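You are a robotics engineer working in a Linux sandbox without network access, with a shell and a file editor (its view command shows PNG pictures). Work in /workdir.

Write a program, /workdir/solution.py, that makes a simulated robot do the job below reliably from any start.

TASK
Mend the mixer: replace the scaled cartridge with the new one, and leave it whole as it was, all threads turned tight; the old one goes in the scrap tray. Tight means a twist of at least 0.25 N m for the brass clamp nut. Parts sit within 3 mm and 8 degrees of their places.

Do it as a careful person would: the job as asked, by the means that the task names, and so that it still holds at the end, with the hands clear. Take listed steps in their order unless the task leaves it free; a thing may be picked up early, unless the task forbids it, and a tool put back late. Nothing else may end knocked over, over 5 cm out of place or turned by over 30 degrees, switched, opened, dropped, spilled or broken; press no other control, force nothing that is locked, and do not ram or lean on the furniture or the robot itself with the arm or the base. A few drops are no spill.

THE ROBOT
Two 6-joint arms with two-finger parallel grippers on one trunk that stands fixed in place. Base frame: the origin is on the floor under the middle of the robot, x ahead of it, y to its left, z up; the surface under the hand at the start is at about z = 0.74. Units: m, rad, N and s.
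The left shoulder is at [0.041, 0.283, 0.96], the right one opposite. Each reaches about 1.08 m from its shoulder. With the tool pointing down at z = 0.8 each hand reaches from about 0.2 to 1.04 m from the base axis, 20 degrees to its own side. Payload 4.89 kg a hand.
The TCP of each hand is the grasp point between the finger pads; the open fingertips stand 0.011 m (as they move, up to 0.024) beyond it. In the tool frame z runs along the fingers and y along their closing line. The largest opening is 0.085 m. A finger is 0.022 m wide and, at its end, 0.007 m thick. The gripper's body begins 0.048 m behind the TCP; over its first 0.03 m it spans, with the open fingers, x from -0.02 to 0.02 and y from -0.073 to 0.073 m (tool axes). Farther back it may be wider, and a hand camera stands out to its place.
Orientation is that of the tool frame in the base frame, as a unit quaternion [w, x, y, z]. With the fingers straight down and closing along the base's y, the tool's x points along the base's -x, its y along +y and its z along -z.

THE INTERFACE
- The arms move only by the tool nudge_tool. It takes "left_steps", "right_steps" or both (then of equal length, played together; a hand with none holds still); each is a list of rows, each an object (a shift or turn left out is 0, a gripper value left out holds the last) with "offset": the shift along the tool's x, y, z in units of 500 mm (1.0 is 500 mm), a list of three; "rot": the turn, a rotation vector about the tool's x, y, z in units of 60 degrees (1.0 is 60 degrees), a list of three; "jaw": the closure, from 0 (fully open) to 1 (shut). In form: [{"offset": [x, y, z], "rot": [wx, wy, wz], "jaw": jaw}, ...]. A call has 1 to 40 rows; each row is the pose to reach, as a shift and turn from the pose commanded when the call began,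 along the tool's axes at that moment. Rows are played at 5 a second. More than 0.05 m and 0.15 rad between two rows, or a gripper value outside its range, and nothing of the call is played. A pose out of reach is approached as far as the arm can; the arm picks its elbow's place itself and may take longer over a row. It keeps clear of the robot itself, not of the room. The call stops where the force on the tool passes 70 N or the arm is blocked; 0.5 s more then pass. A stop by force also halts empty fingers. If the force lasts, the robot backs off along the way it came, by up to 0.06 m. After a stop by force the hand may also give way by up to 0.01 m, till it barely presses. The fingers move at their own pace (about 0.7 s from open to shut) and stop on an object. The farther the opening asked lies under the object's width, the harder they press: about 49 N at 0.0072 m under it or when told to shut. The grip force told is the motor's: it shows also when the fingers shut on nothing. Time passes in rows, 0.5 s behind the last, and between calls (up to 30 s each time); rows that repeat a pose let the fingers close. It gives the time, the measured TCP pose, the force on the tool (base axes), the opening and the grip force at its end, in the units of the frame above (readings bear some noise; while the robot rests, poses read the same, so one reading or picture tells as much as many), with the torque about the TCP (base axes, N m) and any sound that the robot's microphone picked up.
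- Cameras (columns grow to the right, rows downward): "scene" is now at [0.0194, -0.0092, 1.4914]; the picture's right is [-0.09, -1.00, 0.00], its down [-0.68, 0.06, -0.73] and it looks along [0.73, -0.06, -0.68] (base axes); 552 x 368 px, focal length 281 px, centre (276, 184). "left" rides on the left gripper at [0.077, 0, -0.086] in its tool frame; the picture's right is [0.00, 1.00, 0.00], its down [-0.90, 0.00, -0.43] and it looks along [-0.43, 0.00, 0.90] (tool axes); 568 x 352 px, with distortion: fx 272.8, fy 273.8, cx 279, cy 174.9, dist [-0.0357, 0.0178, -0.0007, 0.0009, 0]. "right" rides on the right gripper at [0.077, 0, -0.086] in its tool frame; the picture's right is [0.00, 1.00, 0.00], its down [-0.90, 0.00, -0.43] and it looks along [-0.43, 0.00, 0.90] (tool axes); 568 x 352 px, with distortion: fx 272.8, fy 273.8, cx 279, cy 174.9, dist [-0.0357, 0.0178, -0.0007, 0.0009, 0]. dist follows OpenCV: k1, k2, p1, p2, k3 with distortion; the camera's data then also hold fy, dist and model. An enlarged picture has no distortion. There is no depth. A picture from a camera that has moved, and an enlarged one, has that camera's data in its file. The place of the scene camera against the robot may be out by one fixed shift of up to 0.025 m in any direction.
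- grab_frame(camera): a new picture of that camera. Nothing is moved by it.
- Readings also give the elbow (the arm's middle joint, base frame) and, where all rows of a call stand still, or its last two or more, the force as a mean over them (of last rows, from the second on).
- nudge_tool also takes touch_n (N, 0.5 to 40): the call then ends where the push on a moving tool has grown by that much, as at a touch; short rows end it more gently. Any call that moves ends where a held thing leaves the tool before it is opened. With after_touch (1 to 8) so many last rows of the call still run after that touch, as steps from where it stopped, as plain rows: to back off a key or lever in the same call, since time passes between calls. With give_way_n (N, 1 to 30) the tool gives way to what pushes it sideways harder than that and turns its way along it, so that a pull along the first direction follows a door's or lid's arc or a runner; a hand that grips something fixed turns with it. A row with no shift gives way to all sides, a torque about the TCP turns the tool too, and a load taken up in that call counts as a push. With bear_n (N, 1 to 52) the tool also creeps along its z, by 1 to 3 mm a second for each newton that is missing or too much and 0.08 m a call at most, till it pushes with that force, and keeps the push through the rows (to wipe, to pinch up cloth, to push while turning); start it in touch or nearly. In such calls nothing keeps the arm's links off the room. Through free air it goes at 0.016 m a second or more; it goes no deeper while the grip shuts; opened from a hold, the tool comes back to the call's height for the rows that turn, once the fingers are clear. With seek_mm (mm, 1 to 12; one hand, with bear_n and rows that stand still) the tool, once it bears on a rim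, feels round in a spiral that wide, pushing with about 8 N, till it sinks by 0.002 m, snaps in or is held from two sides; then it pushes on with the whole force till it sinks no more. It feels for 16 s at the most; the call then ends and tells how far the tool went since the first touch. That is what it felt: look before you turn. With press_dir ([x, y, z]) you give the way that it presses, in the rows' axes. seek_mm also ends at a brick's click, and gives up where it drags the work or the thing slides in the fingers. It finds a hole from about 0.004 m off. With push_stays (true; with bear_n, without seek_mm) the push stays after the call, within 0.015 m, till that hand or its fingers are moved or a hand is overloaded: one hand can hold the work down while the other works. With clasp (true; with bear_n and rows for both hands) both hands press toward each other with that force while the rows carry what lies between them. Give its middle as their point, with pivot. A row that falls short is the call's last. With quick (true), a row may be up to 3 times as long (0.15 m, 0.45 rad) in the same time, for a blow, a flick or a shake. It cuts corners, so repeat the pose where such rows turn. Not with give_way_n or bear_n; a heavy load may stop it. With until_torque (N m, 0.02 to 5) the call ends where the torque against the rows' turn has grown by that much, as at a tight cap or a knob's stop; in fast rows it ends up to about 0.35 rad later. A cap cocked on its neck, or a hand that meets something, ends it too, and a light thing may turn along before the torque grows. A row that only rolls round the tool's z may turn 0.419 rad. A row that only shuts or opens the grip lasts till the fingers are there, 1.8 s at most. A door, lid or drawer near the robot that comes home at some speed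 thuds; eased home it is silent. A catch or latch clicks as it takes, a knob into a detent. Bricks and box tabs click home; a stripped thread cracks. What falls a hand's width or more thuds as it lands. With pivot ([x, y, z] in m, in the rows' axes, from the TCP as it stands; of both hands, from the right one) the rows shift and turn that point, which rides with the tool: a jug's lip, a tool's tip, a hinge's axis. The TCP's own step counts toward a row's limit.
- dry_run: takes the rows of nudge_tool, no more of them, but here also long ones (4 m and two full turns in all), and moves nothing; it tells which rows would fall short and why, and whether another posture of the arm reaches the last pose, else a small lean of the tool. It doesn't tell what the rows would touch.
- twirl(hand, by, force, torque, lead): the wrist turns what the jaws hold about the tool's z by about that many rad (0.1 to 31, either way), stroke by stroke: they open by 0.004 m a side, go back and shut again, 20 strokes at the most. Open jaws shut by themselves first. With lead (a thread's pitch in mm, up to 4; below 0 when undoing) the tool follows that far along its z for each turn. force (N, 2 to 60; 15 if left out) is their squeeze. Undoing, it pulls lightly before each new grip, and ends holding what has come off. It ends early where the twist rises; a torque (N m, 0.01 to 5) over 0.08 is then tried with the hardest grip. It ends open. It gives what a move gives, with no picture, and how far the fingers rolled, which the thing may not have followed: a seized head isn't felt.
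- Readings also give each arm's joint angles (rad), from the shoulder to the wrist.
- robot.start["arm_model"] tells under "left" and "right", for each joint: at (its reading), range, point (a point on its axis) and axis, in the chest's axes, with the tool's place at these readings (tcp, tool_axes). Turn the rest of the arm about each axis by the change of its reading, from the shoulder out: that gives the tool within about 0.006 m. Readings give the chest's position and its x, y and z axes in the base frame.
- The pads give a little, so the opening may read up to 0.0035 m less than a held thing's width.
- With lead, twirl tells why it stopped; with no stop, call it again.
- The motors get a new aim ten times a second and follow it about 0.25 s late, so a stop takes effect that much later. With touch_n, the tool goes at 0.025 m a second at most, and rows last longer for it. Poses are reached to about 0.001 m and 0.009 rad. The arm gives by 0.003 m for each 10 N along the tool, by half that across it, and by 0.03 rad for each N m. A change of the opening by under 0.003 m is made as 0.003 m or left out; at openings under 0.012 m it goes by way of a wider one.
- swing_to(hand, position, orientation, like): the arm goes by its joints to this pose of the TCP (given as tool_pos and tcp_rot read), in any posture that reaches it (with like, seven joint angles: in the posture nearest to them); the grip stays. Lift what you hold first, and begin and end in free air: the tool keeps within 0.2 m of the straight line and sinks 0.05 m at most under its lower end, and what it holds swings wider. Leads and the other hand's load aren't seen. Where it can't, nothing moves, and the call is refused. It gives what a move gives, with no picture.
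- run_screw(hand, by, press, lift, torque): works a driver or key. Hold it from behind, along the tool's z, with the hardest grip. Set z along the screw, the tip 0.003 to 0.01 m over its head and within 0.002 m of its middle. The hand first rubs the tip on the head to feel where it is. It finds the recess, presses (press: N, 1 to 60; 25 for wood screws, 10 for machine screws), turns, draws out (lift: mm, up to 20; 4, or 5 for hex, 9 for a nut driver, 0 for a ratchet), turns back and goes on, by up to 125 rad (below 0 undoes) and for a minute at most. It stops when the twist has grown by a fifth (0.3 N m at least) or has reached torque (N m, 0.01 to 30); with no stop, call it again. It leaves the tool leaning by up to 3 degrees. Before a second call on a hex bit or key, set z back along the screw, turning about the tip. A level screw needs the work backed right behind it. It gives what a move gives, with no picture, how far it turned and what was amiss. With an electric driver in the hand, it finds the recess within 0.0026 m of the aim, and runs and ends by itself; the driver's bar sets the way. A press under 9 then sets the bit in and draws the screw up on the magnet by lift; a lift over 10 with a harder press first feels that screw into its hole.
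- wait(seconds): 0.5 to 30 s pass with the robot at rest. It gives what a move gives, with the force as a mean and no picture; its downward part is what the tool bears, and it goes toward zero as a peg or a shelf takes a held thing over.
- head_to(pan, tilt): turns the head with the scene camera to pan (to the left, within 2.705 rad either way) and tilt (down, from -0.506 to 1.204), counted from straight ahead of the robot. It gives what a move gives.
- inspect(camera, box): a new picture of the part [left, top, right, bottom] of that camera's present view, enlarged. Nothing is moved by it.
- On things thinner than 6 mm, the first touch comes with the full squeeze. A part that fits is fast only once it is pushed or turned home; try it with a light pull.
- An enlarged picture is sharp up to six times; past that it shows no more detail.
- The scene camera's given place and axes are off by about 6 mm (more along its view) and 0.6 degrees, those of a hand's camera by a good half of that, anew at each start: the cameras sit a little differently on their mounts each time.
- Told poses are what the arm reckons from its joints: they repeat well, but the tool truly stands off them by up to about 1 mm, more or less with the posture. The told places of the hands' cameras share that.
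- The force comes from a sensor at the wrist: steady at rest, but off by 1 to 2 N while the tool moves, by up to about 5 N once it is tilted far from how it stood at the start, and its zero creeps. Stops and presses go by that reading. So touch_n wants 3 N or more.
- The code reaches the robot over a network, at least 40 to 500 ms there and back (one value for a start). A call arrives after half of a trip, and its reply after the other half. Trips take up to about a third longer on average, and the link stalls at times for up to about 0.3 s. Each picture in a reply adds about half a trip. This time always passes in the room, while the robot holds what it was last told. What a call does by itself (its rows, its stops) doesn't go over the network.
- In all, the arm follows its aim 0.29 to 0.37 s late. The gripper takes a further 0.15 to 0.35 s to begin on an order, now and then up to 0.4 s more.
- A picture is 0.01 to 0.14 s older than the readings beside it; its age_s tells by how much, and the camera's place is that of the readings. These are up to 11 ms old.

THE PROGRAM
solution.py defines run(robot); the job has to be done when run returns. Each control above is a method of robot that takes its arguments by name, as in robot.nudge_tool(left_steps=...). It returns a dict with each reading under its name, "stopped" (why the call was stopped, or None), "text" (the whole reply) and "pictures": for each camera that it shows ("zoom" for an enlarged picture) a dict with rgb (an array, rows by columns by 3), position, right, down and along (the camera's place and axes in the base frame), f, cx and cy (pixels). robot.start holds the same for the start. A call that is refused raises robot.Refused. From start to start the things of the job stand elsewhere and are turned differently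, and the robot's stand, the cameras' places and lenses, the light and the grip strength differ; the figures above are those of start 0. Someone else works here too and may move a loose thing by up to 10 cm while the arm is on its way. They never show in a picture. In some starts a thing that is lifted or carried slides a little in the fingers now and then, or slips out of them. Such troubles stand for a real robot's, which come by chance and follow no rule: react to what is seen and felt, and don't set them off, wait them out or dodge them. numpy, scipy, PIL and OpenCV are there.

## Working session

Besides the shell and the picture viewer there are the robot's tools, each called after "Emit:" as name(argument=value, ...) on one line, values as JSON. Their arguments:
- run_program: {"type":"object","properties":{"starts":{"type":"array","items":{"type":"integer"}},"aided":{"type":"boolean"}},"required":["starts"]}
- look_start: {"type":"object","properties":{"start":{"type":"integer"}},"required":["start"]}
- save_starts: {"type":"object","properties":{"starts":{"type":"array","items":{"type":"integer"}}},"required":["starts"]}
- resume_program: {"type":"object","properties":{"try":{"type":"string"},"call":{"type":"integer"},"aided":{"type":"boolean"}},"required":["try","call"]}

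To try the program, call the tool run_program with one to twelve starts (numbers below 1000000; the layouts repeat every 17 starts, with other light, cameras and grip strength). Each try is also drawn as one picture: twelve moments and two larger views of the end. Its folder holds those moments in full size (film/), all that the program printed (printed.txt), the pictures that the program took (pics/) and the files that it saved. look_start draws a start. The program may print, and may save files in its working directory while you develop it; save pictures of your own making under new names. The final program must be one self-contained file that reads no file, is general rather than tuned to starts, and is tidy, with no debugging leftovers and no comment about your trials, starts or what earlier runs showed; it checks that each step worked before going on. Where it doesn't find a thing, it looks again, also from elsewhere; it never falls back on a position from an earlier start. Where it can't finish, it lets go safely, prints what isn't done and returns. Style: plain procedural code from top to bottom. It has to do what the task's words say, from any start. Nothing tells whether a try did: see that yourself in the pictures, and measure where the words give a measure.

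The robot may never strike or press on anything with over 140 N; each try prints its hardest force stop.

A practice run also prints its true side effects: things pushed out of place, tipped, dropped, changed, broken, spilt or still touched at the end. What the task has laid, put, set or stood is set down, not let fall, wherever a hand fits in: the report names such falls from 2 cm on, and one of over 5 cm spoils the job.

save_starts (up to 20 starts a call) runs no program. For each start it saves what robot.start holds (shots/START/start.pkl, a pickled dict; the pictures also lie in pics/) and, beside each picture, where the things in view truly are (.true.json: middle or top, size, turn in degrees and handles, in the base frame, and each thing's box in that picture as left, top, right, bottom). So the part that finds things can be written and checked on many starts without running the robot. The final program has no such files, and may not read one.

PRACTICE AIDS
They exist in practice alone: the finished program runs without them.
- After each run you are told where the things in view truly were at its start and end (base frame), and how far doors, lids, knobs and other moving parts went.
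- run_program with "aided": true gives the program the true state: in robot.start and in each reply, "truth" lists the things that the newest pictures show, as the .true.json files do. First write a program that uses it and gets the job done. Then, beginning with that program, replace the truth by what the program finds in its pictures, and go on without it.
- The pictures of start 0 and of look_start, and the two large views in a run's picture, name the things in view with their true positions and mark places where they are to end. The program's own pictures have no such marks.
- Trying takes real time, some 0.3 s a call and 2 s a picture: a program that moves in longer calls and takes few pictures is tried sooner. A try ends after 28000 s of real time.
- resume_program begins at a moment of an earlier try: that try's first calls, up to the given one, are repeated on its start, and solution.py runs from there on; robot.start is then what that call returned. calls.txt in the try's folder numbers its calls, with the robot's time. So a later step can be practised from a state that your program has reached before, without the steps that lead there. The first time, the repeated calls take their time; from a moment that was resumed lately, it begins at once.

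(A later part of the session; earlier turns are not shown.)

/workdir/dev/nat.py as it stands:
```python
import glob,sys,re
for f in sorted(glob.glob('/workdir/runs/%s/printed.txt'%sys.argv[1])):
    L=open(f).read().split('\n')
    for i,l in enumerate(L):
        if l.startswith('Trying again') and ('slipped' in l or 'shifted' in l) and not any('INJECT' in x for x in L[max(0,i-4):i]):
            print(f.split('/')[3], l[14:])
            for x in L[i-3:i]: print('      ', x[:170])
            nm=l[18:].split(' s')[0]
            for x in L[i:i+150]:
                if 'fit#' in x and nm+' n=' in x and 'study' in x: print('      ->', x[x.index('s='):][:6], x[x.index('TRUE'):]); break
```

Emit:
run_program(starts=[39,40,41,42,43,44,45,46,47,48,49,50], aided=true)

```text
start 39: the program ran to its end; ended at 578 s after 374 calls; force stops 0; side effects: none; picture: runs/023_start39/film.png
truly, at the start (base frame, m): new cartridge middle [0.757, -0.195, 0.773], turned 41.0 degrees; dome cover middle [0.7, -0.04, 0.841], turned -90.0 degrees; tap lever middle [0.668, -0.04, 0.881], turned -90.0 degrees; scrap tray top [0.648, 0.181, 0.744], turned -61.0 degrees; scrap tray middle [0.648, 0.181, 0.751], turned -61.0 degrees
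truly, at the end (base frame, m): new cartridge middle [0.699, -0.04, 0.851], turned -90.0 degrees; dome cover middle [0.7, -0.04, 0.841], turned -92.0 degrees; tap lever middle [0.668, -0.04, 0.881], turned -90.0 degrees; scaled cartridge middle [0.643, 0.18, 0.777], turned -78.0 degrees; scrap tray top [0.648, 0.181, 0.744], turned -61.0 degrees; scrap tray middle [0.648, 0.181, 0.751], turned -61.0 degrees

start 40: the program ran to its end; ended at 4271 s after 2937 calls; force stops 0; side effects: none; picture: runs/023_start40/film.png
truly, at the start (base frame, m): new cartridge middle [0.932, -0.151, 0.773], turned 19.0 degrees; dome cover middle [0.85, 0.01, 0.841], turned -90.0 degrees; tap lever middle [0.818, 0.01, 0.881], turned -90.0 degrees; scrap tray top [0.848, 0.192, 0.744], turned -102.0 degrees
truly, at the end (base frame, m): new cartridge middle [0.86, 0.114, 0.777], turned -2.0 degrees; brass clamp nut middle [0.87, -0.261, 0.756], turned -106.0 degrees; dome cover middle [0.771, -0.178, 0.761], turned -93.0 degrees; tap lever middle [0.919, -0.109, 0.758], turned -135.0 degrees; scaled cartridge middle [0.841, 0.192, 0.777], turned -77.0 degrees; scrap tray top [0.847, 0.197, 0.744], turned -100.0 degrees

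start 41: the program ran to its end; ended at 243 s after 158 calls; force stops 0; side effects: none; picture: runs/023_start41/film.png
truly, at the start (base frame, m): new cartridge middle [0.735, -0.115, 0.773], turned 91.0 degrees; dome cover middle [0.85, 0.01, 0.841], turned -90.0 degrees; tap lever middle [0.818, 0.01, 0.881], turned -90.0 degrees; scrap tray top [0.877, 0.223, 0.744], turned -97.0 degrees
truly, at the end (base frame, m): new cartridge middle [0.735, -0.115, 0.773], turned 91.0 degrees; dome cover middle [0.85, 0.01, 0.841], turned -90.0 degrees; tap lever middle [0.811, -0.193, 0.759], turned -97.0 degrees; scrap tray top [0.877, 0.223, 0.744], turned -97.0 degrees

start 42: the program ran to its end; ended at 870 s after 586 calls; force stops 0; side effects: none; picture: runs/023_start42/film.png
truly, at the start (base frame, m): new cartridge middle [0.758, -0.286, 0.773], turned 164.0 degrees; dome cover middle [0.8, -0.09, 0.841], turned -90.0 degrees; tap lever middle [0.768, -0.09, 0.881], turned -90.0 degrees; scrap tray top [0.798, 0.222, 0.744], turned -55.0 degrees; scrap tray middle [0.798, 0.222, 0.751], turned -55.0 degrees
truly, at the end (base frame, m): dome cover middle [0.8, -0.09, 0.841], turned -86.0 degrees; tap lever middle [0.768, -0.09, 0.881], turned -90.0 degrees; scaled cartridge middle [0.794, 0.217, 0.777], turned -71.0 degrees; scrap tray top [0.798, 0.222, 0.744], turned -55.0 degrees

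start 43: the program ran to its end; ended at 998 s after 556 calls; force stops 0; side effects: none; picture: runs/023_start43/film.png
truly, at the start (base frame, m): new cartridge middle [0.715, -0.151, 0.773], turned 72.0 degrees; dome cover middle [0.75, 0.01, 0.841], turned -90.0 degrees; tap lever middle [0.718, 0.01, 0.881], turned -90.0 degrees; scrap tray top [0.627, 0.197, 0.744], turned -124.0 degrees; scrap tray middle [0.627, 0.197, 0.751], turned -124.0 degrees
truly, at the end (base frame, m): new cartridge middle [0.749, 0.01, 0.851], turned -90.0 degrees; dome cover middle [0.75, 0.01, 0.841], turned -96.0 degrees; tap lever middle [0.718, 0.01, 0.881], turned -91.0 degrees; scaled cartridge middle [0.629, 0.192, 0.777], turned -78.0 degrees; scrap tray top [0.627, 0.197, 0.744], turned -124.0 degrees; scrap tray middle [0.627, 0.197, 0.751], turned -124.0 degrees

start 44: the program ran to its end; ended at 5472 s after 3440 calls; force stops 0; side effects: none; picture: runs/023_start44/film.png
truly, at the start (base frame, m): new cartridge middle [0.817, -0.264, 0.773], turned -15.0 degrees; dome cover middle [0.8, -0.04, 0.841], turned -90.0 degrees; tap lever middle [0.768, -0.04, 0.881], turned -90.0 degrees; scrap tray top [0.702, 0.153, 0.744], turned -84.0 degrees; scrap tray middle [0.702, 0.153, 0.751], turned -84.0 degrees
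truly, at the end (base frame, m): new cartridge middle [0.799, -0.04, 0.851], turned -90.0 degrees; brass clamp nut middle [0.8, -0.04, 0.841], turned -79.0 degrees; dome cover middle [0.701, -0.232, 0.761], turned 175.0 degrees; tap lever middle [0.94, -0.256, 0.793], turned -89.0 degrees; scaled cartridge middle [0.697, 0.154, 0.777], turned -79.0 degrees; scrap tray top [0.702, 0.153, 0.744], turned -84.0 degrees; scrap tray middle [0.702, 0.153, 0.751], turned -84.0 degrees

start 45: the program ran to its end; ended at 735 s after 495 calls; force stops 0; side effects: none; picture: runs/023_start45/film.png
truly, at the start (base frame, m): new cartridge middle [0.696, -0.276, 0.773], turned -131.0 degrees; dome cover middle [0.75, -0.09, 0.841], turned -90.0 degrees; tap lever middle [0.718, -0.09, 0.881], turned -90.0 degrees; scrap tray top [0.72, 0.217, 0.744], turned -87.0 degrees; scrap tray middle [0.72, 0.217, 0.751], turned -87.0 degrees
truly, at the end (base frame, m): new cartridge middle [0.696, -0.276, 0.773], turned -131.0 degrees; brass clamp nut middle [0.75, -0.09, 0.841], turned -90.0 degrees; dome cover middle [1.182, -0.282, 0.768], turned -140.0 degrees; tap lever middle [0.621, 0.012, 0.754], turned 172.0 degrees; scaled cartridge middle [0.748, -0.09, 0.851], turned -90.0 degrees; scrap tray top [0.72, 0.217, 0.744], turned -87.0 degrees; scrap tray middle [0.72, 0.217, 0.751], turned -87.0 degrees

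start 46: the program ran to its end; ended at 1028 s after 733 calls; force stops 0; side effects: none; picture: runs/023_start46/film.png
truly, at the start (base frame, m): new cartridge middle [0.739, -0.169, 0.773], turned -18.0 degrees; dome cover middle [0.75, 0.01, 0.841], turned -90.0 degrees; tap lever middle [0.718, 0.01, 0.881], turned -90.0 degrees; scrap tray top [0.741, 0.262, 0.744], turned -66.0 degrees
truly, at the end (base frame, m): new cartridge middle [0.739, -0.169, 0.773], turned -18.0 degrees; brass clamp nut middle [0.738, -0.29, 0.756], turned -111.0 degrees; dome cover middle [0.62, -0.14, 0.761], turned -88.0 degrees; tap lever middle [0.699, 0.137, 0.754], turned -104.0 degrees; scaled cartridge middle [0.54, -0.046, 0.759], turned -73.0 degrees; scrap tray top [0.741, 0.262, 0.744], turned -66.0 degrees; scrap tray middle [0.741, 0.262, 0.751], turned -66.0 degrees

start 47: the program ran to its end; ended at 870 s after 482 calls; force stops 0; side effects: none; picture: runs/023_start47/film.png
truly, at the start (base frame, m): new cartridge middle [0.985, -0.09, 0.773], turned 158.0 degrees; dome cover middle [0.85, -0.09, 0.841], turned -90.0 degrees; tap lever middle [0.818, -0.09, 0.881], turned -90.0 degrees; scrap tray top [0.879, 0.154, 0.744], turned -124.0 degrees
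truly, at the end (base frame, m): new cartridge middle [0.848, -0.09, 0.851], turned -90.0 degrees; dome cover middle [0.85, -0.09, 0.841], turned -93.0 degrees; tap lever middle [0.818, -0.09, 0.881], turned -90.0 degrees; scaled cartridge middle [0.879, 0.152, 0.777], turned -76.0 degrees; scrap tray top [0.879, 0.154, 0.744], turned -124.0 degrees

start 48: the program ran to its end; ended at 1118 s after 772 calls; force stops 0; side effects: none; picture: runs/023_start48/film.png
truly, at the start (base frame, m): new cartridge middle [0.809, -0.215, 0.773], turned 140.0 degrees; dome cover middle [0.8, -0.04, 0.841], turned -90.0 degrees; tap lever middle [0.768, -0.04, 0.881], turned -90.0 degrees; scrap tray top [0.894, 0.251, 0.744], turned -86.0 degrees
truly, at the end (base frame, m): new cartridge middle [0.809, -0.215, 0.773], turned 140.0 degrees; brass clamp nut middle [0.82, -0.401, 0.756], turned 126.0 degrees; dome cover middle [0.731, -0.31, 0.761], turned -92.0 degrees; tap lever middle [0.637, -0.194, 0.759], turned -81.0 degrees; scaled cartridge middle [0.595, -0.066, 0.756], turned 107.0 degrees; scrap tray top [0.894, 0.251, 0.744], turned -86.0 degrees

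start 49: the program ran to its end; ended at 889 s after 608 calls; force stops 0; side effects: none; picture: runs/023_start49/film.png
truly, at the start (base frame, m): new cartridge middle [0.735, -0.067, 0.773], turned 84.0 degrees; dome cover middle [0.65, -0.09, 0.841], turned -90.0 degrees; tap lever middle [0.618, -0.09, 0.881], turned -90.0 degrees; scrap tray top [0.607, 0.146, 0.744], turned -79.0 degrees; scrap tray middle [0.607, 0.146, 0.751], turned -79.0 degrees; leaflet middle [0.913, -0.052, 0.873], turned -94.0 degrees
truly, at the end (base frame, m): new cartridge middle [0.649, -0.09, 0.851], turned -90.0 degrees; dome cover middle [0.65, -0.09, 0.841], turned -101.0 degrees; tap lever middle [0.618, -0.089, 0.881], turned -91.0 degrees; scaled cartridge middle [0.605, 0.141, 0.777], turned -74.0 degrees; scrap tray top [0.607, 0.146, 0.744], turned -79.0 degrees; scrap tray middle [0.607, 0.146, 0.751], turned -79.0 degrees

start 50: the program ran to its end; ended at 1011 s after 508 calls; force stops 0; side effects: none; picture: runs/023_start50/film.png
truly, at the start (base frame, m): new cartridge middle [0.845, -0.176, 0.773], turned -133.0 degrees; dome cover middle [0.8, -0.04, 0.841], turned -90.0 degrees; tap lever middle [0.768, -0.04, 0.881], turned -90.0 degrees; scrap tray top [0.781, 0.227, 0.744], turned -109.0 degrees
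truly, at the end (base frame, m): new cartridge middle [0.798, -0.04, 0.851], turned -90.0 degrees; dome cover middle [0.8, -0.04, 0.841], turned -92.0 degrees; tap lever middle [0.768, -0.04, 0.881], turned -90.0 degrees; scaled cartridge middle [0.783, 0.226, 0.777], turned -98.0 degrees; scrap tray top [0.781, 0.227, 0.744], turned -109.0 degrees
```

```bash
cd /workdir; for f in runs/023_*; do echo "== $f"; grep -E "Trying|Stopped|CRASH|Error|aren't clear|INJECT|SEEK" $f/printed.txt | cut -c1-130 | uniq -c | head -24; done
```

```text
== runs/023_start39
      1      INJECT clamp nut far=False pitch=0.11
      1 Trying again: the clamp nut slipped out of the fingers
== runs/023_start40
      1 Trying again: the lever slipped out of the fingers
      1 Trying again: the dome cover slipped out of the fingers
      1 Trying again: the new cartridge slipped out of the fingers
      1      INJECT new cartridge far=False pitch=-0.13
      1 Trying again: the new cartridge slipped out of the fingers
      1      INJECT new cartridge far=False pitch=-0.11
      1 Trying again: the new cartridge slipped out of the fingers
      1 Stopped, as the new cartridge couldn't be taken up. Not done: fit the new cartridge; tighten the clamp nut; fit the dome cover; fi
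== runs/023_start41
      1      INJECT lever far=False pitch=-0.05
      1 Trying again: the lever slipped out of the fingers
      1      INJECT lever far=False pitch=-0.18
      1 Trying again: the lever slipped out of the fingers
     10 Trying again: the right hand found no way to its place
      1 Stopped, as it went wrong too often. Not done: take off the dome cover; undo the clamp nut; put the old cartridge in the scrap tra
== runs/023_start42
      1      INJECT dome cover far=False pitch=0.05
      1 Trying again: the dome cover slipped out of the fingers
      1      INJECT old cartridge far=False pitch=0.04
      1 Trying again: the old cartridge slipped out of the fingers
      1      INJECT new cartridge far=False pitch=-0.01
      1 Trying again: the new cartridge slipped out of the fingers
      1 Trying again: the clamp nut slipped out of the fingers
      1 Trying again: the clamp nut sat badly in the fingers
      1      SEEK
      1 Trying again: the lever slipped out of the fingers
== runs/023_start43
      1 Trying again: the lever slipped out of the fingers
      1      INJECT new cartridge far=False pitch=0.14
      1 Trying again: the new cartridge slipped out of the fingers
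      1 Trying again: the lever slipped out of the fingers
      1 Trying again: the lever sat badly in the fingers
      1      SEEK
== runs/023_start44
      1      INJECT lever far=False pitch=-0.29
      1 Trying again: the lever shifted in the fingers
      1 Trying again: the lever slipped out of the fingers
      3 Trying again: the fingers missed the lever
      1      INJECT dome cover far=False pitch=0.05
      1 Trying again: the dome cover slipped out of the fingers
      1      INJECT old cartridge far=False pitch=0.01
      1 Trying again: the old cartridge slipped out of the fingers
      1 Trying again: the dome cover slipped out of the fingers
      1 Stopped, as the lever isn't to be found. Not done: fit the dome cover; fit the lever
== runs/023_start45
      1      INJECT lever far=False pitch=-0.29
      1 Trying again: the lever slipped out of the fingers
      1      INJECT dome cover far=False pitch=-0.13
      1 Trying again: the dome cover slipped out of the fingers
      1 Trying again: the fingers met something on their way to the dome cover
      1 Trying again: the dome cover slipped out of the fingers
      1 Stopped, as the dome cover isn't to be found. Not done: take off the dome cover; undo the clamp nut; put the old cartridge in the 
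== runs/023_start46
      1      INJECT lever far=False pitch=-0.29
      1 Trying again: the lever slipped out of the fingers
      1      INJECT dome cover far=False pitch=-0.14
      1 Trying again: the dome cover slipped out of the fingers
      1      INJECT old cartridge far=False pitch=-0.07
      1 Trying again: the old cartridge slipped out of the fingers
      1 Trying again: the old cartridge can't be put in the tray as it is held
      5 Trying again: the fingers missed the old cartridge
      1 Trying again: the old cartridge slipped out of the fingers
      2 Trying again: the fingers missed the old cartridge
      1 Stopped, as it went wrong too often. Not done: put the old cartridge in the scrap tray; fit the new cartridge; tighten the clamp n
== runs/023_start47
      1 Trying again: the lever slipped out of the fingers
      1      INJECT dome cover far=False pitch=-0.11
      1 Trying again: the dome cover slipped out of the fingers
      1      INJECT clamp nut far=False pitch=-0.14
      1 Trying again: the clamp nut slipped out of the fingers
      1      INJECT clamp nut far=False pitch=0.04
      1 Trying again: the clamp nut slipped out of the fingers
      1      SEEK
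== runs/023_start48
      1      INJECT clamp nut far=False pitch=0.09
      1 Trying again: the clamp nut slipped out of the fingers
      1      INJECT old cartridge far=False pitch=-0.15
      1 Trying again: the old cartridge slipped out of the fingers
      1      INJECT old cartridge far=False pitch=0.02
      1 Trying again: the old cartridge slipped out of the fingers
      1 Trying again: the old cartridge can't be put in the tray as it is held
      1 Stopped, as the old cartridge couldn't be taken up. Not done: put the old cartridge in the scrap tray; fit the new cartridge; tigh
== runs/023_start49
      1      INJECT dome cover far=False pitch=0.05
      1 Trying again: the dome cover slipped out of the fingers
      1      INJECT dome cover far=False pitch=0.14
      1 Trying again: the dome cover slipped out of the fingers
      1      INJECT clamp nut far=False pitch=0.14
      1 Trying again: the clamp nut slipped out of the fingers
      3 Trying again: the lever slipped out of the fingers
== runs/023_start50
      1      INJECT old cartridge far=False pitch=0.03
      1 Trying again: the old cartridge slipped out of the fingers
      1      INJECT new cartridge far=False pitch=-0.02
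      1 Trying again: the new cartridge slipped out of the fingers
      1      INJECT clamp nut far=False pitch=-0.09
      1 Trying again: the clamp nut slipped out of the fingers
```

```bash
cd /workdir; python dev/nat.py '023*' | cut -c1-175 | head -90
```

```text
023_start39 the clamp nut slipped out of the fingers
       #116 [177] move<take_off<get_hold r [ 0.7012 -0.0404  0.8857] y140.6 t5.8 F[-0.4, 0.5, -0.2] Tz-0.01 w0.0852  
       #117 [179] note_slip<play<move r [ 0.7012 -0.0404  0.8857] y140.6 t5.8 F[-0.2, 0.2, 0.1] Tz-0.01 w0.0504  
       #118 [181] note_slip<play<move r [ 0.7012 -0.0404  0.8857] y140.6 t5.8 F[-0.1, 0.4, 0.0] Tz-0.01 w0.0704  
      -> s=0.26 TRUE [0.709, -0.049, 0.866] z0=0.831 yaw=18 tilt=42
023_start40 the lever slipped out of the fingers
       #53 [63] move<travel<set_down r [0.8497 0.0081 0.9303] y0.3 t-0.0 F[-0.3, -0.3, -2.7] Tz-0.01 w0.0459  
       #54 [66] move<travel<set_down r [ 0.81   -0.2003  0.9302] y6.1 t-0.2 F[-0.2, -0.1, -1.0] Tz0.01 w0.0223  the held thing left the tool heard: thud
       #55 [66] note_slip<play<move r [ 0.8098 -0.2003  0.9303] y6.1 t-0.2 F[-0.1, -0.9, -1.1] Tz0.0 w0.0  
      -> s=0.58 TRUE [0.919, -0.109, 0.758] z0=0.726 yaw=-45 tilt=90
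023_start40 the dome cover slipped out of the fingers
       #87 [110] move<travel<set_down r [ 0.7806 -0.1718  0.9394] y8.9 t-0.2 F[0.5, 0.1, -0.8] Tz0.01 w0.0583  
       #88 [111] move<travel<set_down r [ 0.7809 -0.1714  0.8702] y8.9 t-0.2 F[-0.5, 0.4, 0.2] Tz0.02 w0.0037  the held thing left the tool heard: thud
       #89 [112] note_slip<play<move r [ 0.7811 -0.1715  0.8703] y8.9 t-0.2 F[-0.7, 0.0, 0.0] Tz0.02 w0.0  
      -> s=0.56 TRUE [0.77, -0.178, 0.761] z0=0.74 yaw=-3 tilt=0
023_start40 the new cartridge slipped out of the fingers
       #202 [299] move<travel<set_down r [ 0.9342 -0.1575  0.8399] y-15.7 t-0.2 F[1.5, 0.5, -1.6] Tz0.01 w0.0369  
       #203 [301] move<travel<set_down r [ 0.7869 -0.1343  0.8388] y3.0 t0.4 F[0.9, -0.7, -0.8] Tz0.01 w0.0  the held thing left the tool 
       #204 [302] note_slip<play<move r [ 0.7869 -0.1341  0.8391] y2.9 t0.2 F[1.3, -0.7, -0.3] Tz0.02 w0.0  
      -> s=0.63 TRUE [0.851, -0.145, 0.773] z0=0.74 yaw=123 tilt=0
023_start40 the new cartridge slipped out of the fingers
       #255 [373] move<offer<offer r [0.8476 0.0071 0.9138] y7.3 t-1.8 F[0.8, -0.2, -1.7] Tz-0.01 w0.0347  
       #256 [374] note_slip<play<move r [0.8475 0.0072 0.9139] y7.3 t-1.8 F[0.9, 0.0, -1.5] Tz-0.01 w0.0347  
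       #257 [376] note_slip<play<move r [0.8475 0.0072 0.9139] y7.3 t-1.8 F[1.0, -0.6, -1.2] Tz-0.02 w0.0552  
      -> s=0.37 TRUE [0.854, 0.024, 0.854] z0=0.813 yaw=32 tilt=48
023_start40 the new cartridge slipped out of the fingers
       #344 [511] move<offer<offer r [0.8472 0.0062 0.9122] y0.2 t-2.2 F[1.4, -0.2, -1.2] Tz0.0 w0.0347  
       #345 [512] note_slip<play<move r [0.8472 0.0062 0.9124] y0.2 t-2.2 F[1.3, -0.2, -0.9] Tz0.01 w0.0347  
       #346 [513] note_slip<play<move r [0.8472 0.0062 0.9124] y0.2 t-2.2 F[1.0, -0.3, -0.2] Tz0.0 w0.0555  
      -> s=0.32 TRUE [0.86, 0.114, 0.777] z0=0.739 yaw=88 tilt=29
023_start41 the lever slipped out of the fingers
       #48 [63] move<take_off<get_hold r [0.8465 0.008  0.9118] y-0.0 t-2.1 F[0.0, 0.1, -0.3] Tz0.0 w0.0848  
       #49 [65] note_slip<play<move r [0.8461 0.0096 0.9127] y0.3 t-2.2 F[-1.0, 3.4, 1.6] Tz0.03 w0.044  
       #50 [67] note_slip<play<move r [0.8465 0.0075 0.9118] y0.3 t-2.2 F[-0.3, 0.4, 0.0] Tz0.01 w0.0644  
      -> s=0.22 TRUE [0.814, 0.01, 0.884] z0=0.848 yaw=1 tilt=19
023_start41 the lever slipped out of the fingers
       #72 [99] move<take_off<get_hold r [0.8489 0.0086 0.9173] y-0.0 t-1.3 F[-0.1, -0.2, -1.0] Tz-0.01 w0.0461  
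       #73 [100] note_slip<play<move r [0.8488 0.0086 0.9174] y-0.0 t-1.3 F[0.1, -0.1, -0.9] Tz-0.01 w0.0461  
       #74 [102] note_slip<play<move r [0.8488 0.0086 0.9174] y-0.0 t-1.3 F[-0.4, -0.2, 0.3] Tz0.01 w0.0665  
      -> s=0.22 TRUE [0.814, 0.01, 0.884] z0=0.848 yaw=1 tilt=19
023_start42 the dome cover slipped out of the fingers
       #71 [94] move<take_off<get_hold r [ 0.7992 -0.0891  0.8849] y0.5 t3.2 F[0.2, -0.2, -0.5] Tz0.01 w0.0851  
       #72 [96] note_slip<play<move r [ 0.7993 -0.0893  0.8871] y0.5 t3.3 F[-0.3, -1.1, 3.3] Tz0.02 w0.0091  
       #73 [97] note_slip<play<move r [ 0.7991 -0.0894  0.8862] y0.5 t3.2 F[-0.1, 0.0, 2.9] Tz0.0 w0.0287  
      -> s=0.54 TRUE [0.64, -0.24, 0.761] z0=0.74 yaw=0 tilt=0
023_start42 the old cartridge slipped out of the fingers
       #176 [265] move<take_off<get_hold l [ 0.7966 -0.088   0.9023] y-26.1 t19.0 F[1.3, -0.8, -0.9] Tz0.02 w0.0847  
       #177 [267] note_slip<play<move l [ 0.7964 -0.0884  0.9027] y-26.1 t19.0 F[1.0, -1.6, -0.1] Tz0.01 w0.0119  
       #178 [268] note_slip<play<move l [ 0.7964 -0.0884  0.9027] y-26.0 t19.0 F[1.4, -0.7, -0.8] Tz-0.01 w0.0325  
023_start42 the new cartridge slipped out of the fingers
       #286 [422] move<offer<offer r [ 0.7979 -0.0892  0.9036] y5.0 t-0.7 F[-0.4, 0.4, -0.1] Tz-0.01 w0.0851  
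       #287 [424] note_slip<play<move r [ 0.7979 -0.0893  0.9034] y5.0 t-0.8 F[-0.3, 0.1, 0.3] Tz-0.05 w0.0091  
       #288 [425] note_slip<play<move r [ 0.7979 -0.0893  0.9034] y5.0 t-0.8 F[-0.3, 0.4, -0.1] Tz-0.01 w0.0287  
      -> s=0.27 TRUE [0.802, -0.09, 0.862] z0=0.826 yaw=3 tilt=7
023_start42 the clamp nut slipped out of the fingers
       #387 [558] close_on<get_hold<fetch r [ 0.6397 -0.4195  0.7623] y-14.9 t-0.3 F[-0.7, 0.1, 0.4] Tz0.02 w0.05  
       #388 [560] move<travel<offer r [ 0.6392 -0.4194  0.8617] y-14.9 t0.0 F[-0.2, 0.6, -0.2] Tz0.02 w0.0255  the held thing left the tool 
       #389 [560] note_slip<play<move r [ 0.6394 -0.4195  0.8614] y-14.9 t-0.1 F[-0.4, 0.2, -0.5] Tz0.01 w0.0  
      -> s=0.76 TRUE [0.612, -0.418, 0.756] z0=0.74 yaw=-28 tilt=0
023_start42 the lever slipped out of the fingers
       #529 [793] close_on<get_hold<fetch r [ 0.7904 -0.2994  0.7636] y-0.1 t-0.2 F[0.2, 0.0, -0.3] Tz0.01 w0.0458  
       #530 [794] move<travel<offer r [ 0.7895 -0.2995  0.8531] y-0.1 t0.0 F[0.4, 0.1, -0.5] Tz0.01 w0.0287  the held thing left the tool 
       #531 [795] note_slip<play<move r [ 0.7895 -0.2996  0.8531] y-0.1 t0.0 F[0.1, 0.0, -0.6] Tz0.01 w0.0  
      -> s=0.52 TRUE [0.769, -0.296, 0.759] z0=0.74 yaw=-17 tilt=0
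023_start43 the lever slipped out of the fingers
       #58 [76] move<travel<set_down r [0.7507 0.0094 0.93  ] y0.2 t-0.2 F[-0.8, 0.0, -1.2] Tz-0.03 w0.046  
       #59 [79] move<travel<set_down r [ 0.7691 -0.2601  0.9286] y1.7 t0.0 F[0.2, 0.7, -0.3] Tz-0.02 w0.0176  the held thing left the tool heard: thud
       #60 [80] note_slip<play<move r [ 0.7691 -0.26    0.9285] y1.7 t0.0 F[-0.3, 0.8, -0.3] Tz-0.02 w0.0  
      -> s=0.70 TRUE [0.859, -0.223, 0.754] z0=0.731 yaw=-22 tilt=175
023_start43 the new cartridge slipped out of the fingers
       #218 [366] move<offer<offer r [0.7469 0.01   0.8952] y-1.3 t9.2 F[0.7, 0.4, -0.1] Tz-0.03 w0.0851  
       #219 [368] note_slip<play<move r [0.7467 0.0102 0.8964] y-1.3 t9.2 F[0.9, 0.0, 2.7] Tz-0.06 w0.0088  
       #220 [370] note_slip<play<move r [0.7468 0.01   0.8954] y-1.3 t9.2 F[0.5, -0.2, 0.3] Tz-0.03 w0.0288  
      -> s=0.30 TRUE [0.742, 0.01, 0.86] z0=0.823 yaw=-1 tilt=14
023_start43 the lever slipped out of the fingers
       #449 [795] move<travel<set_down r [ 0.7461 -0.2159  0.79  ] y-86.6 t0.2 F[-0.4, -0.4, -1.4] Tz-0.04 w0.0455  
       #450 [798] move<travel<set_down r [ 0.7537 -0.2104  0.8007] y-38.2 t-49.8 F[-1.4, -0.2, -1.5] Tz-0.1 w0.0284  the held thing left the tool 
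       #451 [799] note_slip<play<move r [ 0.7538 -0.2105  0.8007] y-38.3 t-49.7 F[-1.3, -0.3, -1.0] Tz-0.11 w0.0  
      -> s=0.66 TRUE [0.685, -0.136, 0.754] z0=0.731 yaw=60 tilt=175
023_start44 the lever slipped out of the fingers
       #57 [85] move<travel<set_down r [ 0.7994 -0.0415  0.9307] y0.3 t-16.0 F[-0.7, -0.4, -1.3] Tz-0.01 w0.0435  right hand out of reach, approached as far as the arm can: ro
       #58 [87] move<travel<set_down r [ 0.761  -0.1093  0.9339] y2.5 t-10.1 F[0.0, 0.1, -0.2] Tz0.01 w0.0  the held thing left the tool 
       #59 [88] note_slip<play<move r [ 0.7613 -0.109   0.9338] y2.5 t-10.2 F[0.0, 0.1, 0.0] Tz0.01 w0.0  
      -> s=0.36 TRUE [0.94, -0.256, 0.793] z0=0.731 yaw=1 tilt=115
023_start44 the old cartridge slipped out of the fingers
       #2659 [4205] move<take_off<get_hold l [ 0.7963 -0.0389  0.8971] y-23.0 t17.9 F[1.5, 0.7, 0.9] Tz-0.06 w0.0849  hardest press of base, trunk or arm so far: 48 N | stops 
       #2660 [4207] note_slip<play<move l [ 0.7963 -0.0391  0.8975] y-22.9 t18.0 F[0.7, -1.0, 0.9] Tz0.04 w0.0117  hardest press of base, trunk or arm so far: 48 N | stops so 
       #2661 [4208] note_slip<play<move l [ 0.7963 -0.0391  0.8975] y-22.9 t18.0 F[0.7, 0.2, 0.3] Tz-0.03 w0.0321  hardest press of base, trunk or arm so far: 48 N | stops so 
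023_start44 the dome cover slipped out of the fingers
       #2981 [4746] close_on<get_hold<fetch r [ 0.7005 -0.2196  0.7676] y0.3 t0.0 F[0.3, -0.2, -0.8] Tz0.0 w0.0573  hardest press of base, trunk or arm so far: 48 N | stops so
```

```bash
cd /workdir; f=runs/023_start41/printed.txt; n=$(grep -n "INJECT lever" $f | tail -1| cut -d: -f1); tail -n +$((n-3)) $f | cut -c1-230 | grep -v "try_travel" | head -40
```

```text
#68 [93] close_on<grip_on_mixer<take_off r [0.8504 0.01   0.8875] y0.0 t0.2 F[-0.4, 0.4, 0.5] Tz0.01 w0.0461  
#69 [95] nudge<pull_off<take_off r [0.8506 0.0102 0.8893] y0.0 t0.1 F[-0.2, -0.2, -0.7] Tz0.01 w0.0461  
#70 [96] nudge<pull_off<take_off r [0.8504 0.0099 0.8921] y0.0 t0.1 F[-0.9, -0.1, -1.1] Tz0.01 w0.0461  
     INJECT lever far=False pitch=-0.18
#71 [98] move<take_off<get_hold r [0.8496 0.0093 0.9069] y-0.0 t-1.4 F[0.2, -0.5, -1.1] Tz0.02 w0.0461  right hand out of reach, approached as far as the arm can: row 3 (row 3: joint 3 at its end (1 is at the shoulder); short by 0
#72 [99] move<take_off<get_hold r [0.8489 0.0086 0.9173] y-0.0 t-1.3 F[-0.1, -0.2, -1.0] Tz-0.01 w0.0461  
#73 [100] note_slip<play<move r [0.8488 0.0086 0.9174] y-0.0 t-1.3 F[0.1, -0.1, -0.9] Tz-0.01 w0.0461  
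#74 [102] note_slip<play<move r [0.8488 0.0086 0.9174] y-0.0 t-1.3 F[-0.4, -0.2, 0.3] Tz0.01 w0.0665  
Trying again: the lever slipped out of the fingers
#75 [104] move<back_off r [0.8475 0.0078 0.9221] y-0.0 t-1.1 F[-0.3, -0.5, 0.3] Tz0.01 w0.0665  
     fit#21 study<search<locate<strip new cartridge n=3 1s s=0.72 p=[ 0.7349 -0.1147  0.7406] c=[ 0.7347 -0.1147  0.7616] yaw=0.8 lean=0.5 TRUE [0.735, -0.115, 0.773] z0=0.74 yaw=-179 tilt=0
#85 [119] move<travel<rest r [ 0.5003 -0.4205  1.0388] y0.0 t0.2 F[0.2, 0.2, 0.1] Tz0.01 w0.0852  
#86 [120] move<travel<rest r [ 0.5004 -0.4204  1.04  ] y0.1 t-0.1 F[0.2, -0.2, 0.1] Tz0.01 w0.0852  
#90 [129] move<travel<rest l [0.4983 0.4189 1.0391] y0.2 t0.2 F[0.1, -0.4, -0.1] Tz0.0 w0.0852  
#91 [130] move<travel<rest l [0.5001 0.4204 1.04  ] y-0.3 t0.1 F[0.1, -0.5, 0.4] Tz0.0 w0.0852  
     fit#25 study<search<locate<strip lever n=3 3s s=0.22 p=[ 0.8076 -0.0883  0.7703] c=[ 0.8069 -0.0545  0.7547] yaw=89.8 lean=174.8 TRUE [0.814, 0.01, 0.884] z0=0.848 yaw=1 tilt=19
     fit#28 study<search<locate<strip lever n=3 3s s=0.14 p=[ 0.8436 -0.11    0.7661] c=[ 0.8674 -0.0869  0.7492] yaw=42.3 lean=175.7 TRUE [0.814, 0.01, 0.884] z0=0.848 yaw=1 tilt=19
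     fit#31 study<search<locate<strip lever n=3 5s s=0.35 p=[0.7808 0.05   0.7865] c=[0.816  0.0399 0.7802] yaw=117.6 lean=86.9 TRUE [0.814, 0.012, 0.885] z0=0.846 yaw=-1 tilt=20
#118 [174] move<travel<rest r [ 0.5014 -0.4207  1.0391] y0.1 t0.5 F[-0.6, 0.0, 0.0] Tz0.02 w0.0852  
#119 [175] move<travel<rest r [ 0.4999 -0.42    1.0406] y0.1 t-0.3 F[-0.4, -0.1, 0.2] Tz0.01 w0.0852  
     fit#34 study<search<locate<strip lever n=3 4s s=0.66 p=[0.8496 0.0073 0.8718] c=[0.8129 0.008  0.8781] yaw=0.2 lean=20.8 TRUE [0.814, 0.012, 0.885] z0=0.846 yaw=-1 tilt=20
#129 [195] move<travel<rest l [0.4977 0.4191 1.0394] y0.3 t0.2 F[-0.1, -0.7, 0.5] Tz0.0 w0.0852  
#130 [196] move<travel<rest l [0.501  0.4203 1.0397] y0.2 t0.1 F[0.0, -0.4, 0.2] Tz-0.01 w0.0852  
#131 [200] move<travel<approach r [0.8422 0.0104 0.9357] y-20.7 t0.2 F[-1.1, 0.2, 0.5] Tz0.0 w0.0813  
#132 [201] move<travel<approach r [0.8419 0.0102 0.9332] y-20.7 t0.1 F[-0.4, 0.1, 0.9] Tz0.01 w0.0813  
     fit#35 confirm<approach<get_hold<strip lever n=1 0s s=0.46 p=[0.8439 0.0119 0.8719] c=[0.8108 0.012  0.8888] yaw=0.3 lean=2.3 TRUE [0.814, 0.012, 0.885] z0=0.846 yaw=-1 tilt=20
#134 [203] move<travel<approach r [0.8427 0.012  0.9354] y15.4 t-0.2 F[-0.5, 0.3, 0.7] Tz0.02 w0.0813  
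#135 [204] move<travel<approach r [0.8427 0.012  0.9366] y15.3 t-0.2 F[-0.7, -0.3, 0.4] Tz0.0 w0.0813  
     fit#36 confirm<approach<get_hold<strip lever n=1 0s s=0.45 p=[0.8457 0.0131 0.8728] c=[0.8125 0.0111 0.8897] yaw=3.5 lean=2.2 TRUE [0.814, 0.012, 0.885] z0=0.846 yaw=-1 tilt=20
#137 [207] move<reach_round<approach r [0.8455 0.0139 0.8958] y15.3 t0.1 F[-0.6, -0.8, 0.3] Tz0.02 w0.0813  
#138 [210] close_on<get_hold<strip r [0.8471 0.01   0.8954] y14.7 t0.2 F[3.3, -8.1, 0.9] Tz-0.05 w0.0452  
#139 [211] move<travel<set_down r [0.845  0.0137 0.9305] y14.9 t0.1 F[0.1, -0.3, -0.9] Tz0.0 w0.0452  
#140 [214] move<travel<set_down r [ 0.8421 -0.2001  0.9294] y2.9 t-2.0 F[-0.2, 0.1, -0.5] Tz0.02 w0.0452  
#141 [216] move<travel<set_down r [ 0.8424 -0.1996  0.7989] y2.4 t-1.8 F[0.0, -0.2, -0.4] Tz0.02 w0.0452  
     fit#37 measure_grasp<set_down<get_hold<strip lever n=1 0s s=0.43 p=[ 0.8527 -0.1964  0.7728] c=[ 0.8164 -0.1915  0.7794] yaw=-8.4 lean=19.2 TRUE [0.809, -0.194, 0.787] z0=0.748 yaw=-10 tilt=22
#143 [218] move<set_down<get_hold r [ 0.8444 -0.1995  0.7869] y5.0 t-20.8 F[0.3, -0.3, -0.4] Tz0.01 w0.0452  
#144 [221] move<feel_down<set_down r [ 0.8438 -0.1993  0.7646] y5.0 t-20.8 F[-0.6, -1.1, 0.4] Tz-0.02 w0.0452  the force on the tool changed by as much as was asked 
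#145 [222] let_go<set_down<get_hold r [ 0.8438 -0.1993  0.7646] y5.0 t-20.8 F[-0.2, -0.8, 0.5] Tz-0.01 w0.066  
#146 [224] move<set_down<get_hold r [ 0.8592 -0.1982  0.8075] y5.0 t-20.6 F[-0.2, -0.5, 0.4] Tz0.0 w0.066  right hand out of reach, approached as far as the arm can: row 4 (row 4: joint 3 at its end (1 is at the shoulder); short b
     fit#38 confirm<set_down<get_hold<strip lever n=1 0s s=0.53 p=[ 0.8426 -0.1972  0.7428] c=[ 0.81   -0.1925  0.7601] yaw=-8.3 lean=1.5 TRUE [0.811, -0.193, 0.759] z0=0.74 yaw=-7 tilt=0
```

```bash
cd /workdir; f=runs/023_start41/printed.txt; grep -n -A8 "^#146" $f | cut -c1-330; echo; f=runs/023_start46/printed.txt; n=$(grep -n "INJECT old" $f | tail -1| cut -d: -f1); tail -n +$((n-1)) $f | cut -c1-200 | grep -vE "try_travel|travel<rest|travel<approach" | head -60
```

```text
127:#146 [224] move<set_down<get_hold r [ 0.8592 -0.1982  0.8075] y5.0 t-20.6 F[-0.2, -0.5, 0.4] Tz0.0 w0.066  right hand out of reach, approached as far as the arm can: row 4 (row 4: joint 3 at its end (1 is at the shoulder); short by 0.015 m and 0.0 rad)
128-     fit#38 confirm<set_down<get_hold<strip lever n=1 0s s=0.53 p=[ 0.8426 -0.1972  0.7428] c=[ 0.81   -0.1925  0.7601] yaw=-8.3 lean=1.5 TRUE [0.811, -0.193, 0.759] z0=0.74 yaw=-7 tilt=0
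129-     fit#38 confirm<set_down<get_hold<strip lever n=1 0s s=0.60 p=[ 0.8427 -0.1975  0.74  ] c=[ 0.8106 -0.1927  0.7581] yaw=-8.4 lean=0.0 TRUE [0.811, -0.193, 0.759] z0=0.74 yaw=-7 tilt=0
130-Done: take off the lever
131-Trying again: the right hand found no way to its place
132-#148 [227] move<back_off r [ 0.8567 -0.1989  0.833 ] y5.0 t-20.4 F[-0.1, -0.4, 0.5] Tz-0.01 w0.066  right hand out of reach, approached as far as the arm can: row 5 (row 5: joint 3 at its end (1 is at the shoulder); short by 0.007 m and 0.0 rad)
133-Trying again: the right hand found no way to its place
134-#149 [228] move<back_off r [ 0.8557 -0.1987  0.8399] y4.9 t-20.2 F[-0.9, -0.4, 0.3] Tz0.0 w0.066  
135-Trying again: the right hand found no way to its place

#196 [283] nudge<pull_off<take_off l [0.7494 0.0104 0.8803] y-21.2 t17.2 F[0.2, -0.6, -1.4] Tz0.0 w0.0344  
     INJECT old cartridge far=False pitch=-0.07
#197 [287] move<take_off<get_hold l [0.7502 0.0103 0.895 ] y-21.1 t13.6 F[0.2, -0.2, -0.5] Tz0.0 w0.0851  
#198 [288] move<take_off<get_hold l [0.7477 0.0113 0.9049] y-21.1 t13.6 F[0.1, -0.6, -0.4] Tz-0.01 w0.0851  
#199 [290] note_slip<play<move l [0.7478 0.0112 0.905 ] y-21.1 t13.6 F[0.1, -0.5, -0.5] Tz0.0 w0.0  
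Trying again: the old cartridge slipped out of the fingers
#200 [291] move<back_off l [0.7477 0.0113 0.9308] y-21.1 t13.6 F[0.1, -0.4, -0.8] Tz0.01 w0.0  
     fit#42 study<search<locate<scrap_old_cartridge new cartridge n=3 1s s=0.69 p=[ 0.7389 -0.1677  0.7407] c=[ 0.7389 -0.1676  0.7617] yaw=71.3 lean=0.1 TRUE [0.739, -0.169, 0.773] z0=0.74 yaw=72 til
     fit#45 study<search<locate<scrap_old_cartridge lever n=3 2s s=0.67 p=[0.6675 0.145  0.7674] c=[0.7002 0.1373 0.7513] yaw=-13.5 lean=176.3 TRUE [0.699, 0.137, 0.754] z0=0.731 yaw=-14 tilt=175
     fit#48 study<search<locate<scrap_old_cartridge dome cover n=3 1s s=0.50 p=[ 0.6187 -0.1385  0.74  ] c=[ 0.6189 -0.1387  0.761 ] yaw=-0.0 lean=0.9 TRUE [0.62, -0.14, 0.761] z0=0.74 yaw=2 tilt=0
     fit#51 study<search<locate<scrap_old_cartridge clamp nut n=3 1s s=0.77 p=[ 0.7373 -0.2901  0.7402] c=[ 0.7376 -0.2901  0.7562] yaw=-104.8 lean=1.1 TRUE [0.738, -0.29, 0.756] z0=0.74 yaw=-21 tilt=
#237 [343] move<travel<look_on_mixer r [0.7208 0.0102 0.9223] y-0.2 t25.8 F[-0.4, 0.5, 0.6] Tz0.0 w0.0851  
#238 [344] move<travel<look_on_mixer r [0.7217 0.0101 0.9222] y-0.2 t25.8 F[-0.6, 0.7, 0.0] Tz-0.02 w0.0851  
     fit#52 look_on_mixer<look_on_mixer<search<locate old cartridge n=1 0s s=0.23 p=[0.751  0.0101 0.8263] c=[0.751  0.0102 0.8473] yaw=-1.6 lean=0.1 TRUE [0.766, 0.008, 0.854] z0=0.814 yaw=18 tilt=58
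     ONMIXER old cartridge None true -72.0 ['pop', 'pop']
     fit#56 study<search<locate<scrap_old_cartridge old cartridge n=3 1s s=0.18 p=[ 0.777  -0.2504  0.7527] c=[ 0.7624 -0.2652  0.7554] yaw=-128.5 lean=82.6 TRUE [0.766, 0.008, 0.854] z0=0.814 yaw=18 
     fit#59 study<search<locate<scrap_old_cartridge old cartridge n=3 2s s=0.56 p=[0.7388 0.0102 0.8354] c=[0.7568 0.0088 0.8461] yaw=4.4 lean=59.3 TRUE [0.766, 0.008, 0.854] z0=0.814 yaw=18 tilt=58
     fit#60 confirm<approach<get_hold<fetch old cartridge n=1 0s s=0.53 p=[0.7405 0.0118 0.8382] c=[0.7585 0.0107 0.849 ] yaw=18.3 lean=59.2 TRUE [0.766, 0.008, 0.854] z0=0.814 yaw=18 tilt=58
#262 [377] move<reach_round<approach l [0.7783 0.0089 0.8584] y-4.5 t-0.0 F[-0.5, -0.5, -0.1] Tz0.01 w0.0701  
#263 [379] close_on<get_hold<fetch l [0.7784 0.0093 0.8587] y-4.5 t0.0 F[0.2, -1.9, 0.7] Tz0.03 w0.0339  
#264 [380] move<travel<locate_tray l [0.7788 0.0094 0.8903] y-4.5 t0.0 F[-0.4, -0.1, -0.8] Tz-0.03 w0.0339  
#265 [384] move<travel<locate_tray l [0.6934 0.2668 0.945 ] y-2.0 t16.9 F[0.6, -0.5, -1.1] Tz0.0 w0.0339  
#266 [384] move<travel<locate_tray l [0.6927 0.2665 0.9434] y-2.0 t17.4 F[0.2, -0.8, -0.7] Tz0.03 w0.0339  
Trying again: the old cartridge can't be put in the tray as it is held
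#268 [386] move<back_off l [0.6928 0.2664 0.9434] y-2.0 t17.4 F[0.4, -0.8, -0.5] Tz0.02 w0.0339  
#269 [390] move<travel<set_down l [ 0.5529 -0.0441  0.8504] y12.5 t0.0 F[-0.2, 0.0, -1.2] Tz-0.01 w0.0339  
#270 [391] move<travel<set_down l [ 0.5523 -0.0435  0.8103] y12.5 t0.0 F[-0.4, -0.3, -0.4] Tz-0.02 w0.0339  
     fit#62 measure_grasp<set_down<put_aside<locate old cartridge n=1 0s s=0.49 p=[ 0.5184 -0.0522  0.7873] c=[ 0.5344 -0.0478  0.8001] yaw=34.5 lean=52.5 TRUE [0.54, -0.047, 0.806] z0=0.766 yaw=34 ti
#272 [393] move<set_down<put_aside l [ 0.5511 -0.042   0.8036] y14.8 t-7.2 F[-0.8, 0.3, -0.6] Tz0.01 w0.0339  
#273 [396] move<feel_down<set_down l [ 0.5508 -0.0417  0.7734] y14.9 t-7.1 F[-0.6, -0.3, 0.8] Tz0.02 w0.0339  the force on the tool changed by as much as was asked 
#274 [397] let_go<set_down<put_aside l [ 0.5507 -0.0417  0.7734] y14.9 t-7.1 F[-0.9, 0.3, 0.1] Tz0.02 w0.0547  
#275 [399] move<set_down<put_aside l [ 0.5579 -0.04    0.8332] y14.9 t-6.9 F[-0.8, 0.3, -0.5] Tz-0.01 w0.0547  
     fit#63 confirm<set_down<put_aside<locate old cartridge n=1 0s s=0.24 p=[ 0.5188 -0.0496  0.7542] c=[ 0.5361 -0.0447  0.765 ] yaw=79.9 lean=59.0 TRUE [0.547, -0.043, 0.758] z0=0.732 yaw=15 tilt=91
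     fit#66 study<search<locate<fetch old cartridge n=3 1s s=0.61 p=[ 0.515  -0.0504  0.7572] c=[ 0.5351 -0.0446  0.7568] yaw=15.5 lean=91.2 TRUE [0.547, -0.043, 0.758] z0=0.732 yaw=15 tilt=91
     fit#67 confirm<approach<get_hold<fetch old cartridge n=1 0s s=0.50 p=[ 0.5172 -0.0508  0.7587] c=[ 0.5373 -0.0447  0.7587] yaw=16.7 lean=90.1 TRUE [0.547, -0.043, 0.758] z0=0.732 yaw=15 tilt=91
#292 [424] move<reach_round<approach l [ 0.5403 -0.0442  0.7633] y16.6 t0.3 F[-0.3, 0.0, 0.1] Tz-0.01 w0.0704  
#293 [426] close_on<get_hold<fetch l [ 0.5413 -0.044   0.7639] y16.6 t0.3 F[-0.6, -1.0, 2.2] Tz0.0 w0.0344  
#294 [427] move<travel<set_down l [ 0.541  -0.0438  0.7782] y16.6 t0.3 F[-0.3, 0.2, -1.1] Tz-0.02 w0.0344  
#295 [428] move<travel<set_down l [ 0.5375 -0.0472  0.7981] y12.4 t-0.9 F[-0.4, -0.4, -0.9] Tz-0.02 w0.0344  
#296 [428] move<travel<set_down l [ 0.5376 -0.0463  0.7978] y12.4 t-0.9 F[-0.3, -0.4, -0.8] Tz-0.01 w0.0344  
     fit#68 measure_grasp<set_down<get_hold<fetch old cartridge n=1 0s s=0.49 p=[ 0.5143 -0.0508  0.7917] c=[ 0.5333 -0.0464  0.784 ] yaw=-11.1 lean=111.6 TRUE [0.542, -0.046, 0.779] z0=0.742 yaw=-3 t
#298 [430] move<set_down<get_hold l [ 0.5322 -0.0488  0.8025] y12.0 t20.4 F[0.7, -1.1, -0.5] Tz0.03 w0.0344  
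#299 [434] move<feel_down<set_down l [ 0.5324 -0.049   0.774 ] y12.0 t20.4 F[0.5, -1.2, 0.4] Tz0.05 w0.0344  the force on the tool changed by as much as was asked 
#300 [435] let_go<set_down<get_hold l [ 0.5323 -0.049   0.7739] y12.0 t20.4 F[0.3, -0.8, -0.3] Tz0.05 w0.0547  
#301 [437] move<set_down<get_hold l [ 0.512  -0.0536  0.8304] y12.0 t20.4 F[0.5, -1.3, -0.5] Tz0.05 w0.0547  
     fit#69 confirm<set_down<get_hold<fetch old cartridge n=1 0s s=0.46 p=[ 0.5098 -0.0539  0.7603] c=[ 0.5303 -0.0491  0.7602] yaw=13.1 lean=90.4 TRUE [0.543, -0.047, 0.758] z0=0.732 yaw=12 tilt=91
     fit#70 confirm<approach<get_hold<fetch old cartridge n=1 0s s=0.54 p=[ 0.5119 -0.0535  0.76  ] c=[ 0.5323 -0.0486  0.76  ] yaw=13.7 lean=90.0 TRUE [0.543, -0.047, 0.758] z0=0.732 yaw=12 tilt=91
#307 [445] move<reach_round<approach l [ 0.556  -0.0427  0.7639] y13.3 t-0.1 F[-0.1, 0.1, -0.2] Tz0.01 w0.0701  
#308 [447] close_on<get_hold<fetch l [ 0.5562 -0.0433  0.7648] y13.3 t-0.1 F[-0.4, 1.1, 2.3] Tz-0.03 w0.0216  
#309 [448] close_on<get_hold<fetch l [ 0.5557 -0.043   0.7637] y13.2 t-0.1 F[-0.6, 0.2, -0.2] Tz0.0 w0.0707  
Trying again: the fingers missed the old cartridge
#310 [451] move<back_off l [ 0.5563 -0.043   0.8402] y13.2 t-0.1 F[-0.3, -0.3, -0.7] Tz-0.03 w0.0707  
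     fit#73 study<search<locate<scrap_old_cartridge old cartridge n=3 1s s=0.59 p=[ 0.5115 -0.0568  0.7562] c=[ 0.5317 -0.0508  0.7564] yaw=16.8 lean=89.6 TRUE [0.542, -0.048, 0.758] z0=0.732 yaw=15 t
     fit#74 confirm<approach<get_hold<fetch old cartridge n=1 0s s=0.51 p=[ 0.5116 -0.0565  0.7581] c=[ 0.5316 -0.0503  0.7583] yaw=17.4 lean=89.7 TRUE [0.542, -0.048, 0.758] z0=0.732 yaw=15 tilt=91
#326 [478] move<reach_round<approach l [ 0.5347 -0.0503  0.7643] y16.6 t-0.1 F[-0.2, 0.1, 0.0] Tz0.01 w0.0704  
#327 [481] close_on<get_hold<fetch l [ 0.5347 -0.0504  0.7643] y16.6 t-0.1 F[0.2, 0.2, 0.2] Tz0.0 w0.0344  
#328 [482] move<travel<set_down l [ 0.5343 -0.0501  0.7794] y16.6 t-0.1 F[-0.5, 0.0, -0.8] Tz-0.03 w0.0344  
#329 [482] move<travel<set_down l [ 0.5363 -0.0475  0.7985] y11.8 t-0.1 F[-0.5, -0.3, -1.1] Tz-0.02 w0.0344  
#330 [483] move<travel<set_down l [ 0.5363 -0.0476  0.7986] y11.8 t-0.1 F[-0.4, -0.4, -0.9] Tz-0.03 w0.0344  
     fit#75 measure_grasp<set_down<get_hold<fetch old cartridge n=1 0s s=0.49 p=[ 0.5134 -0.0525  0.7929] c=[ 0.5338 -0.0478  0.793 ] yaw=13.0 lean=89.9 TRUE [0.544, -0.047, 0.792] z0=0.766 yaw=11 til
```

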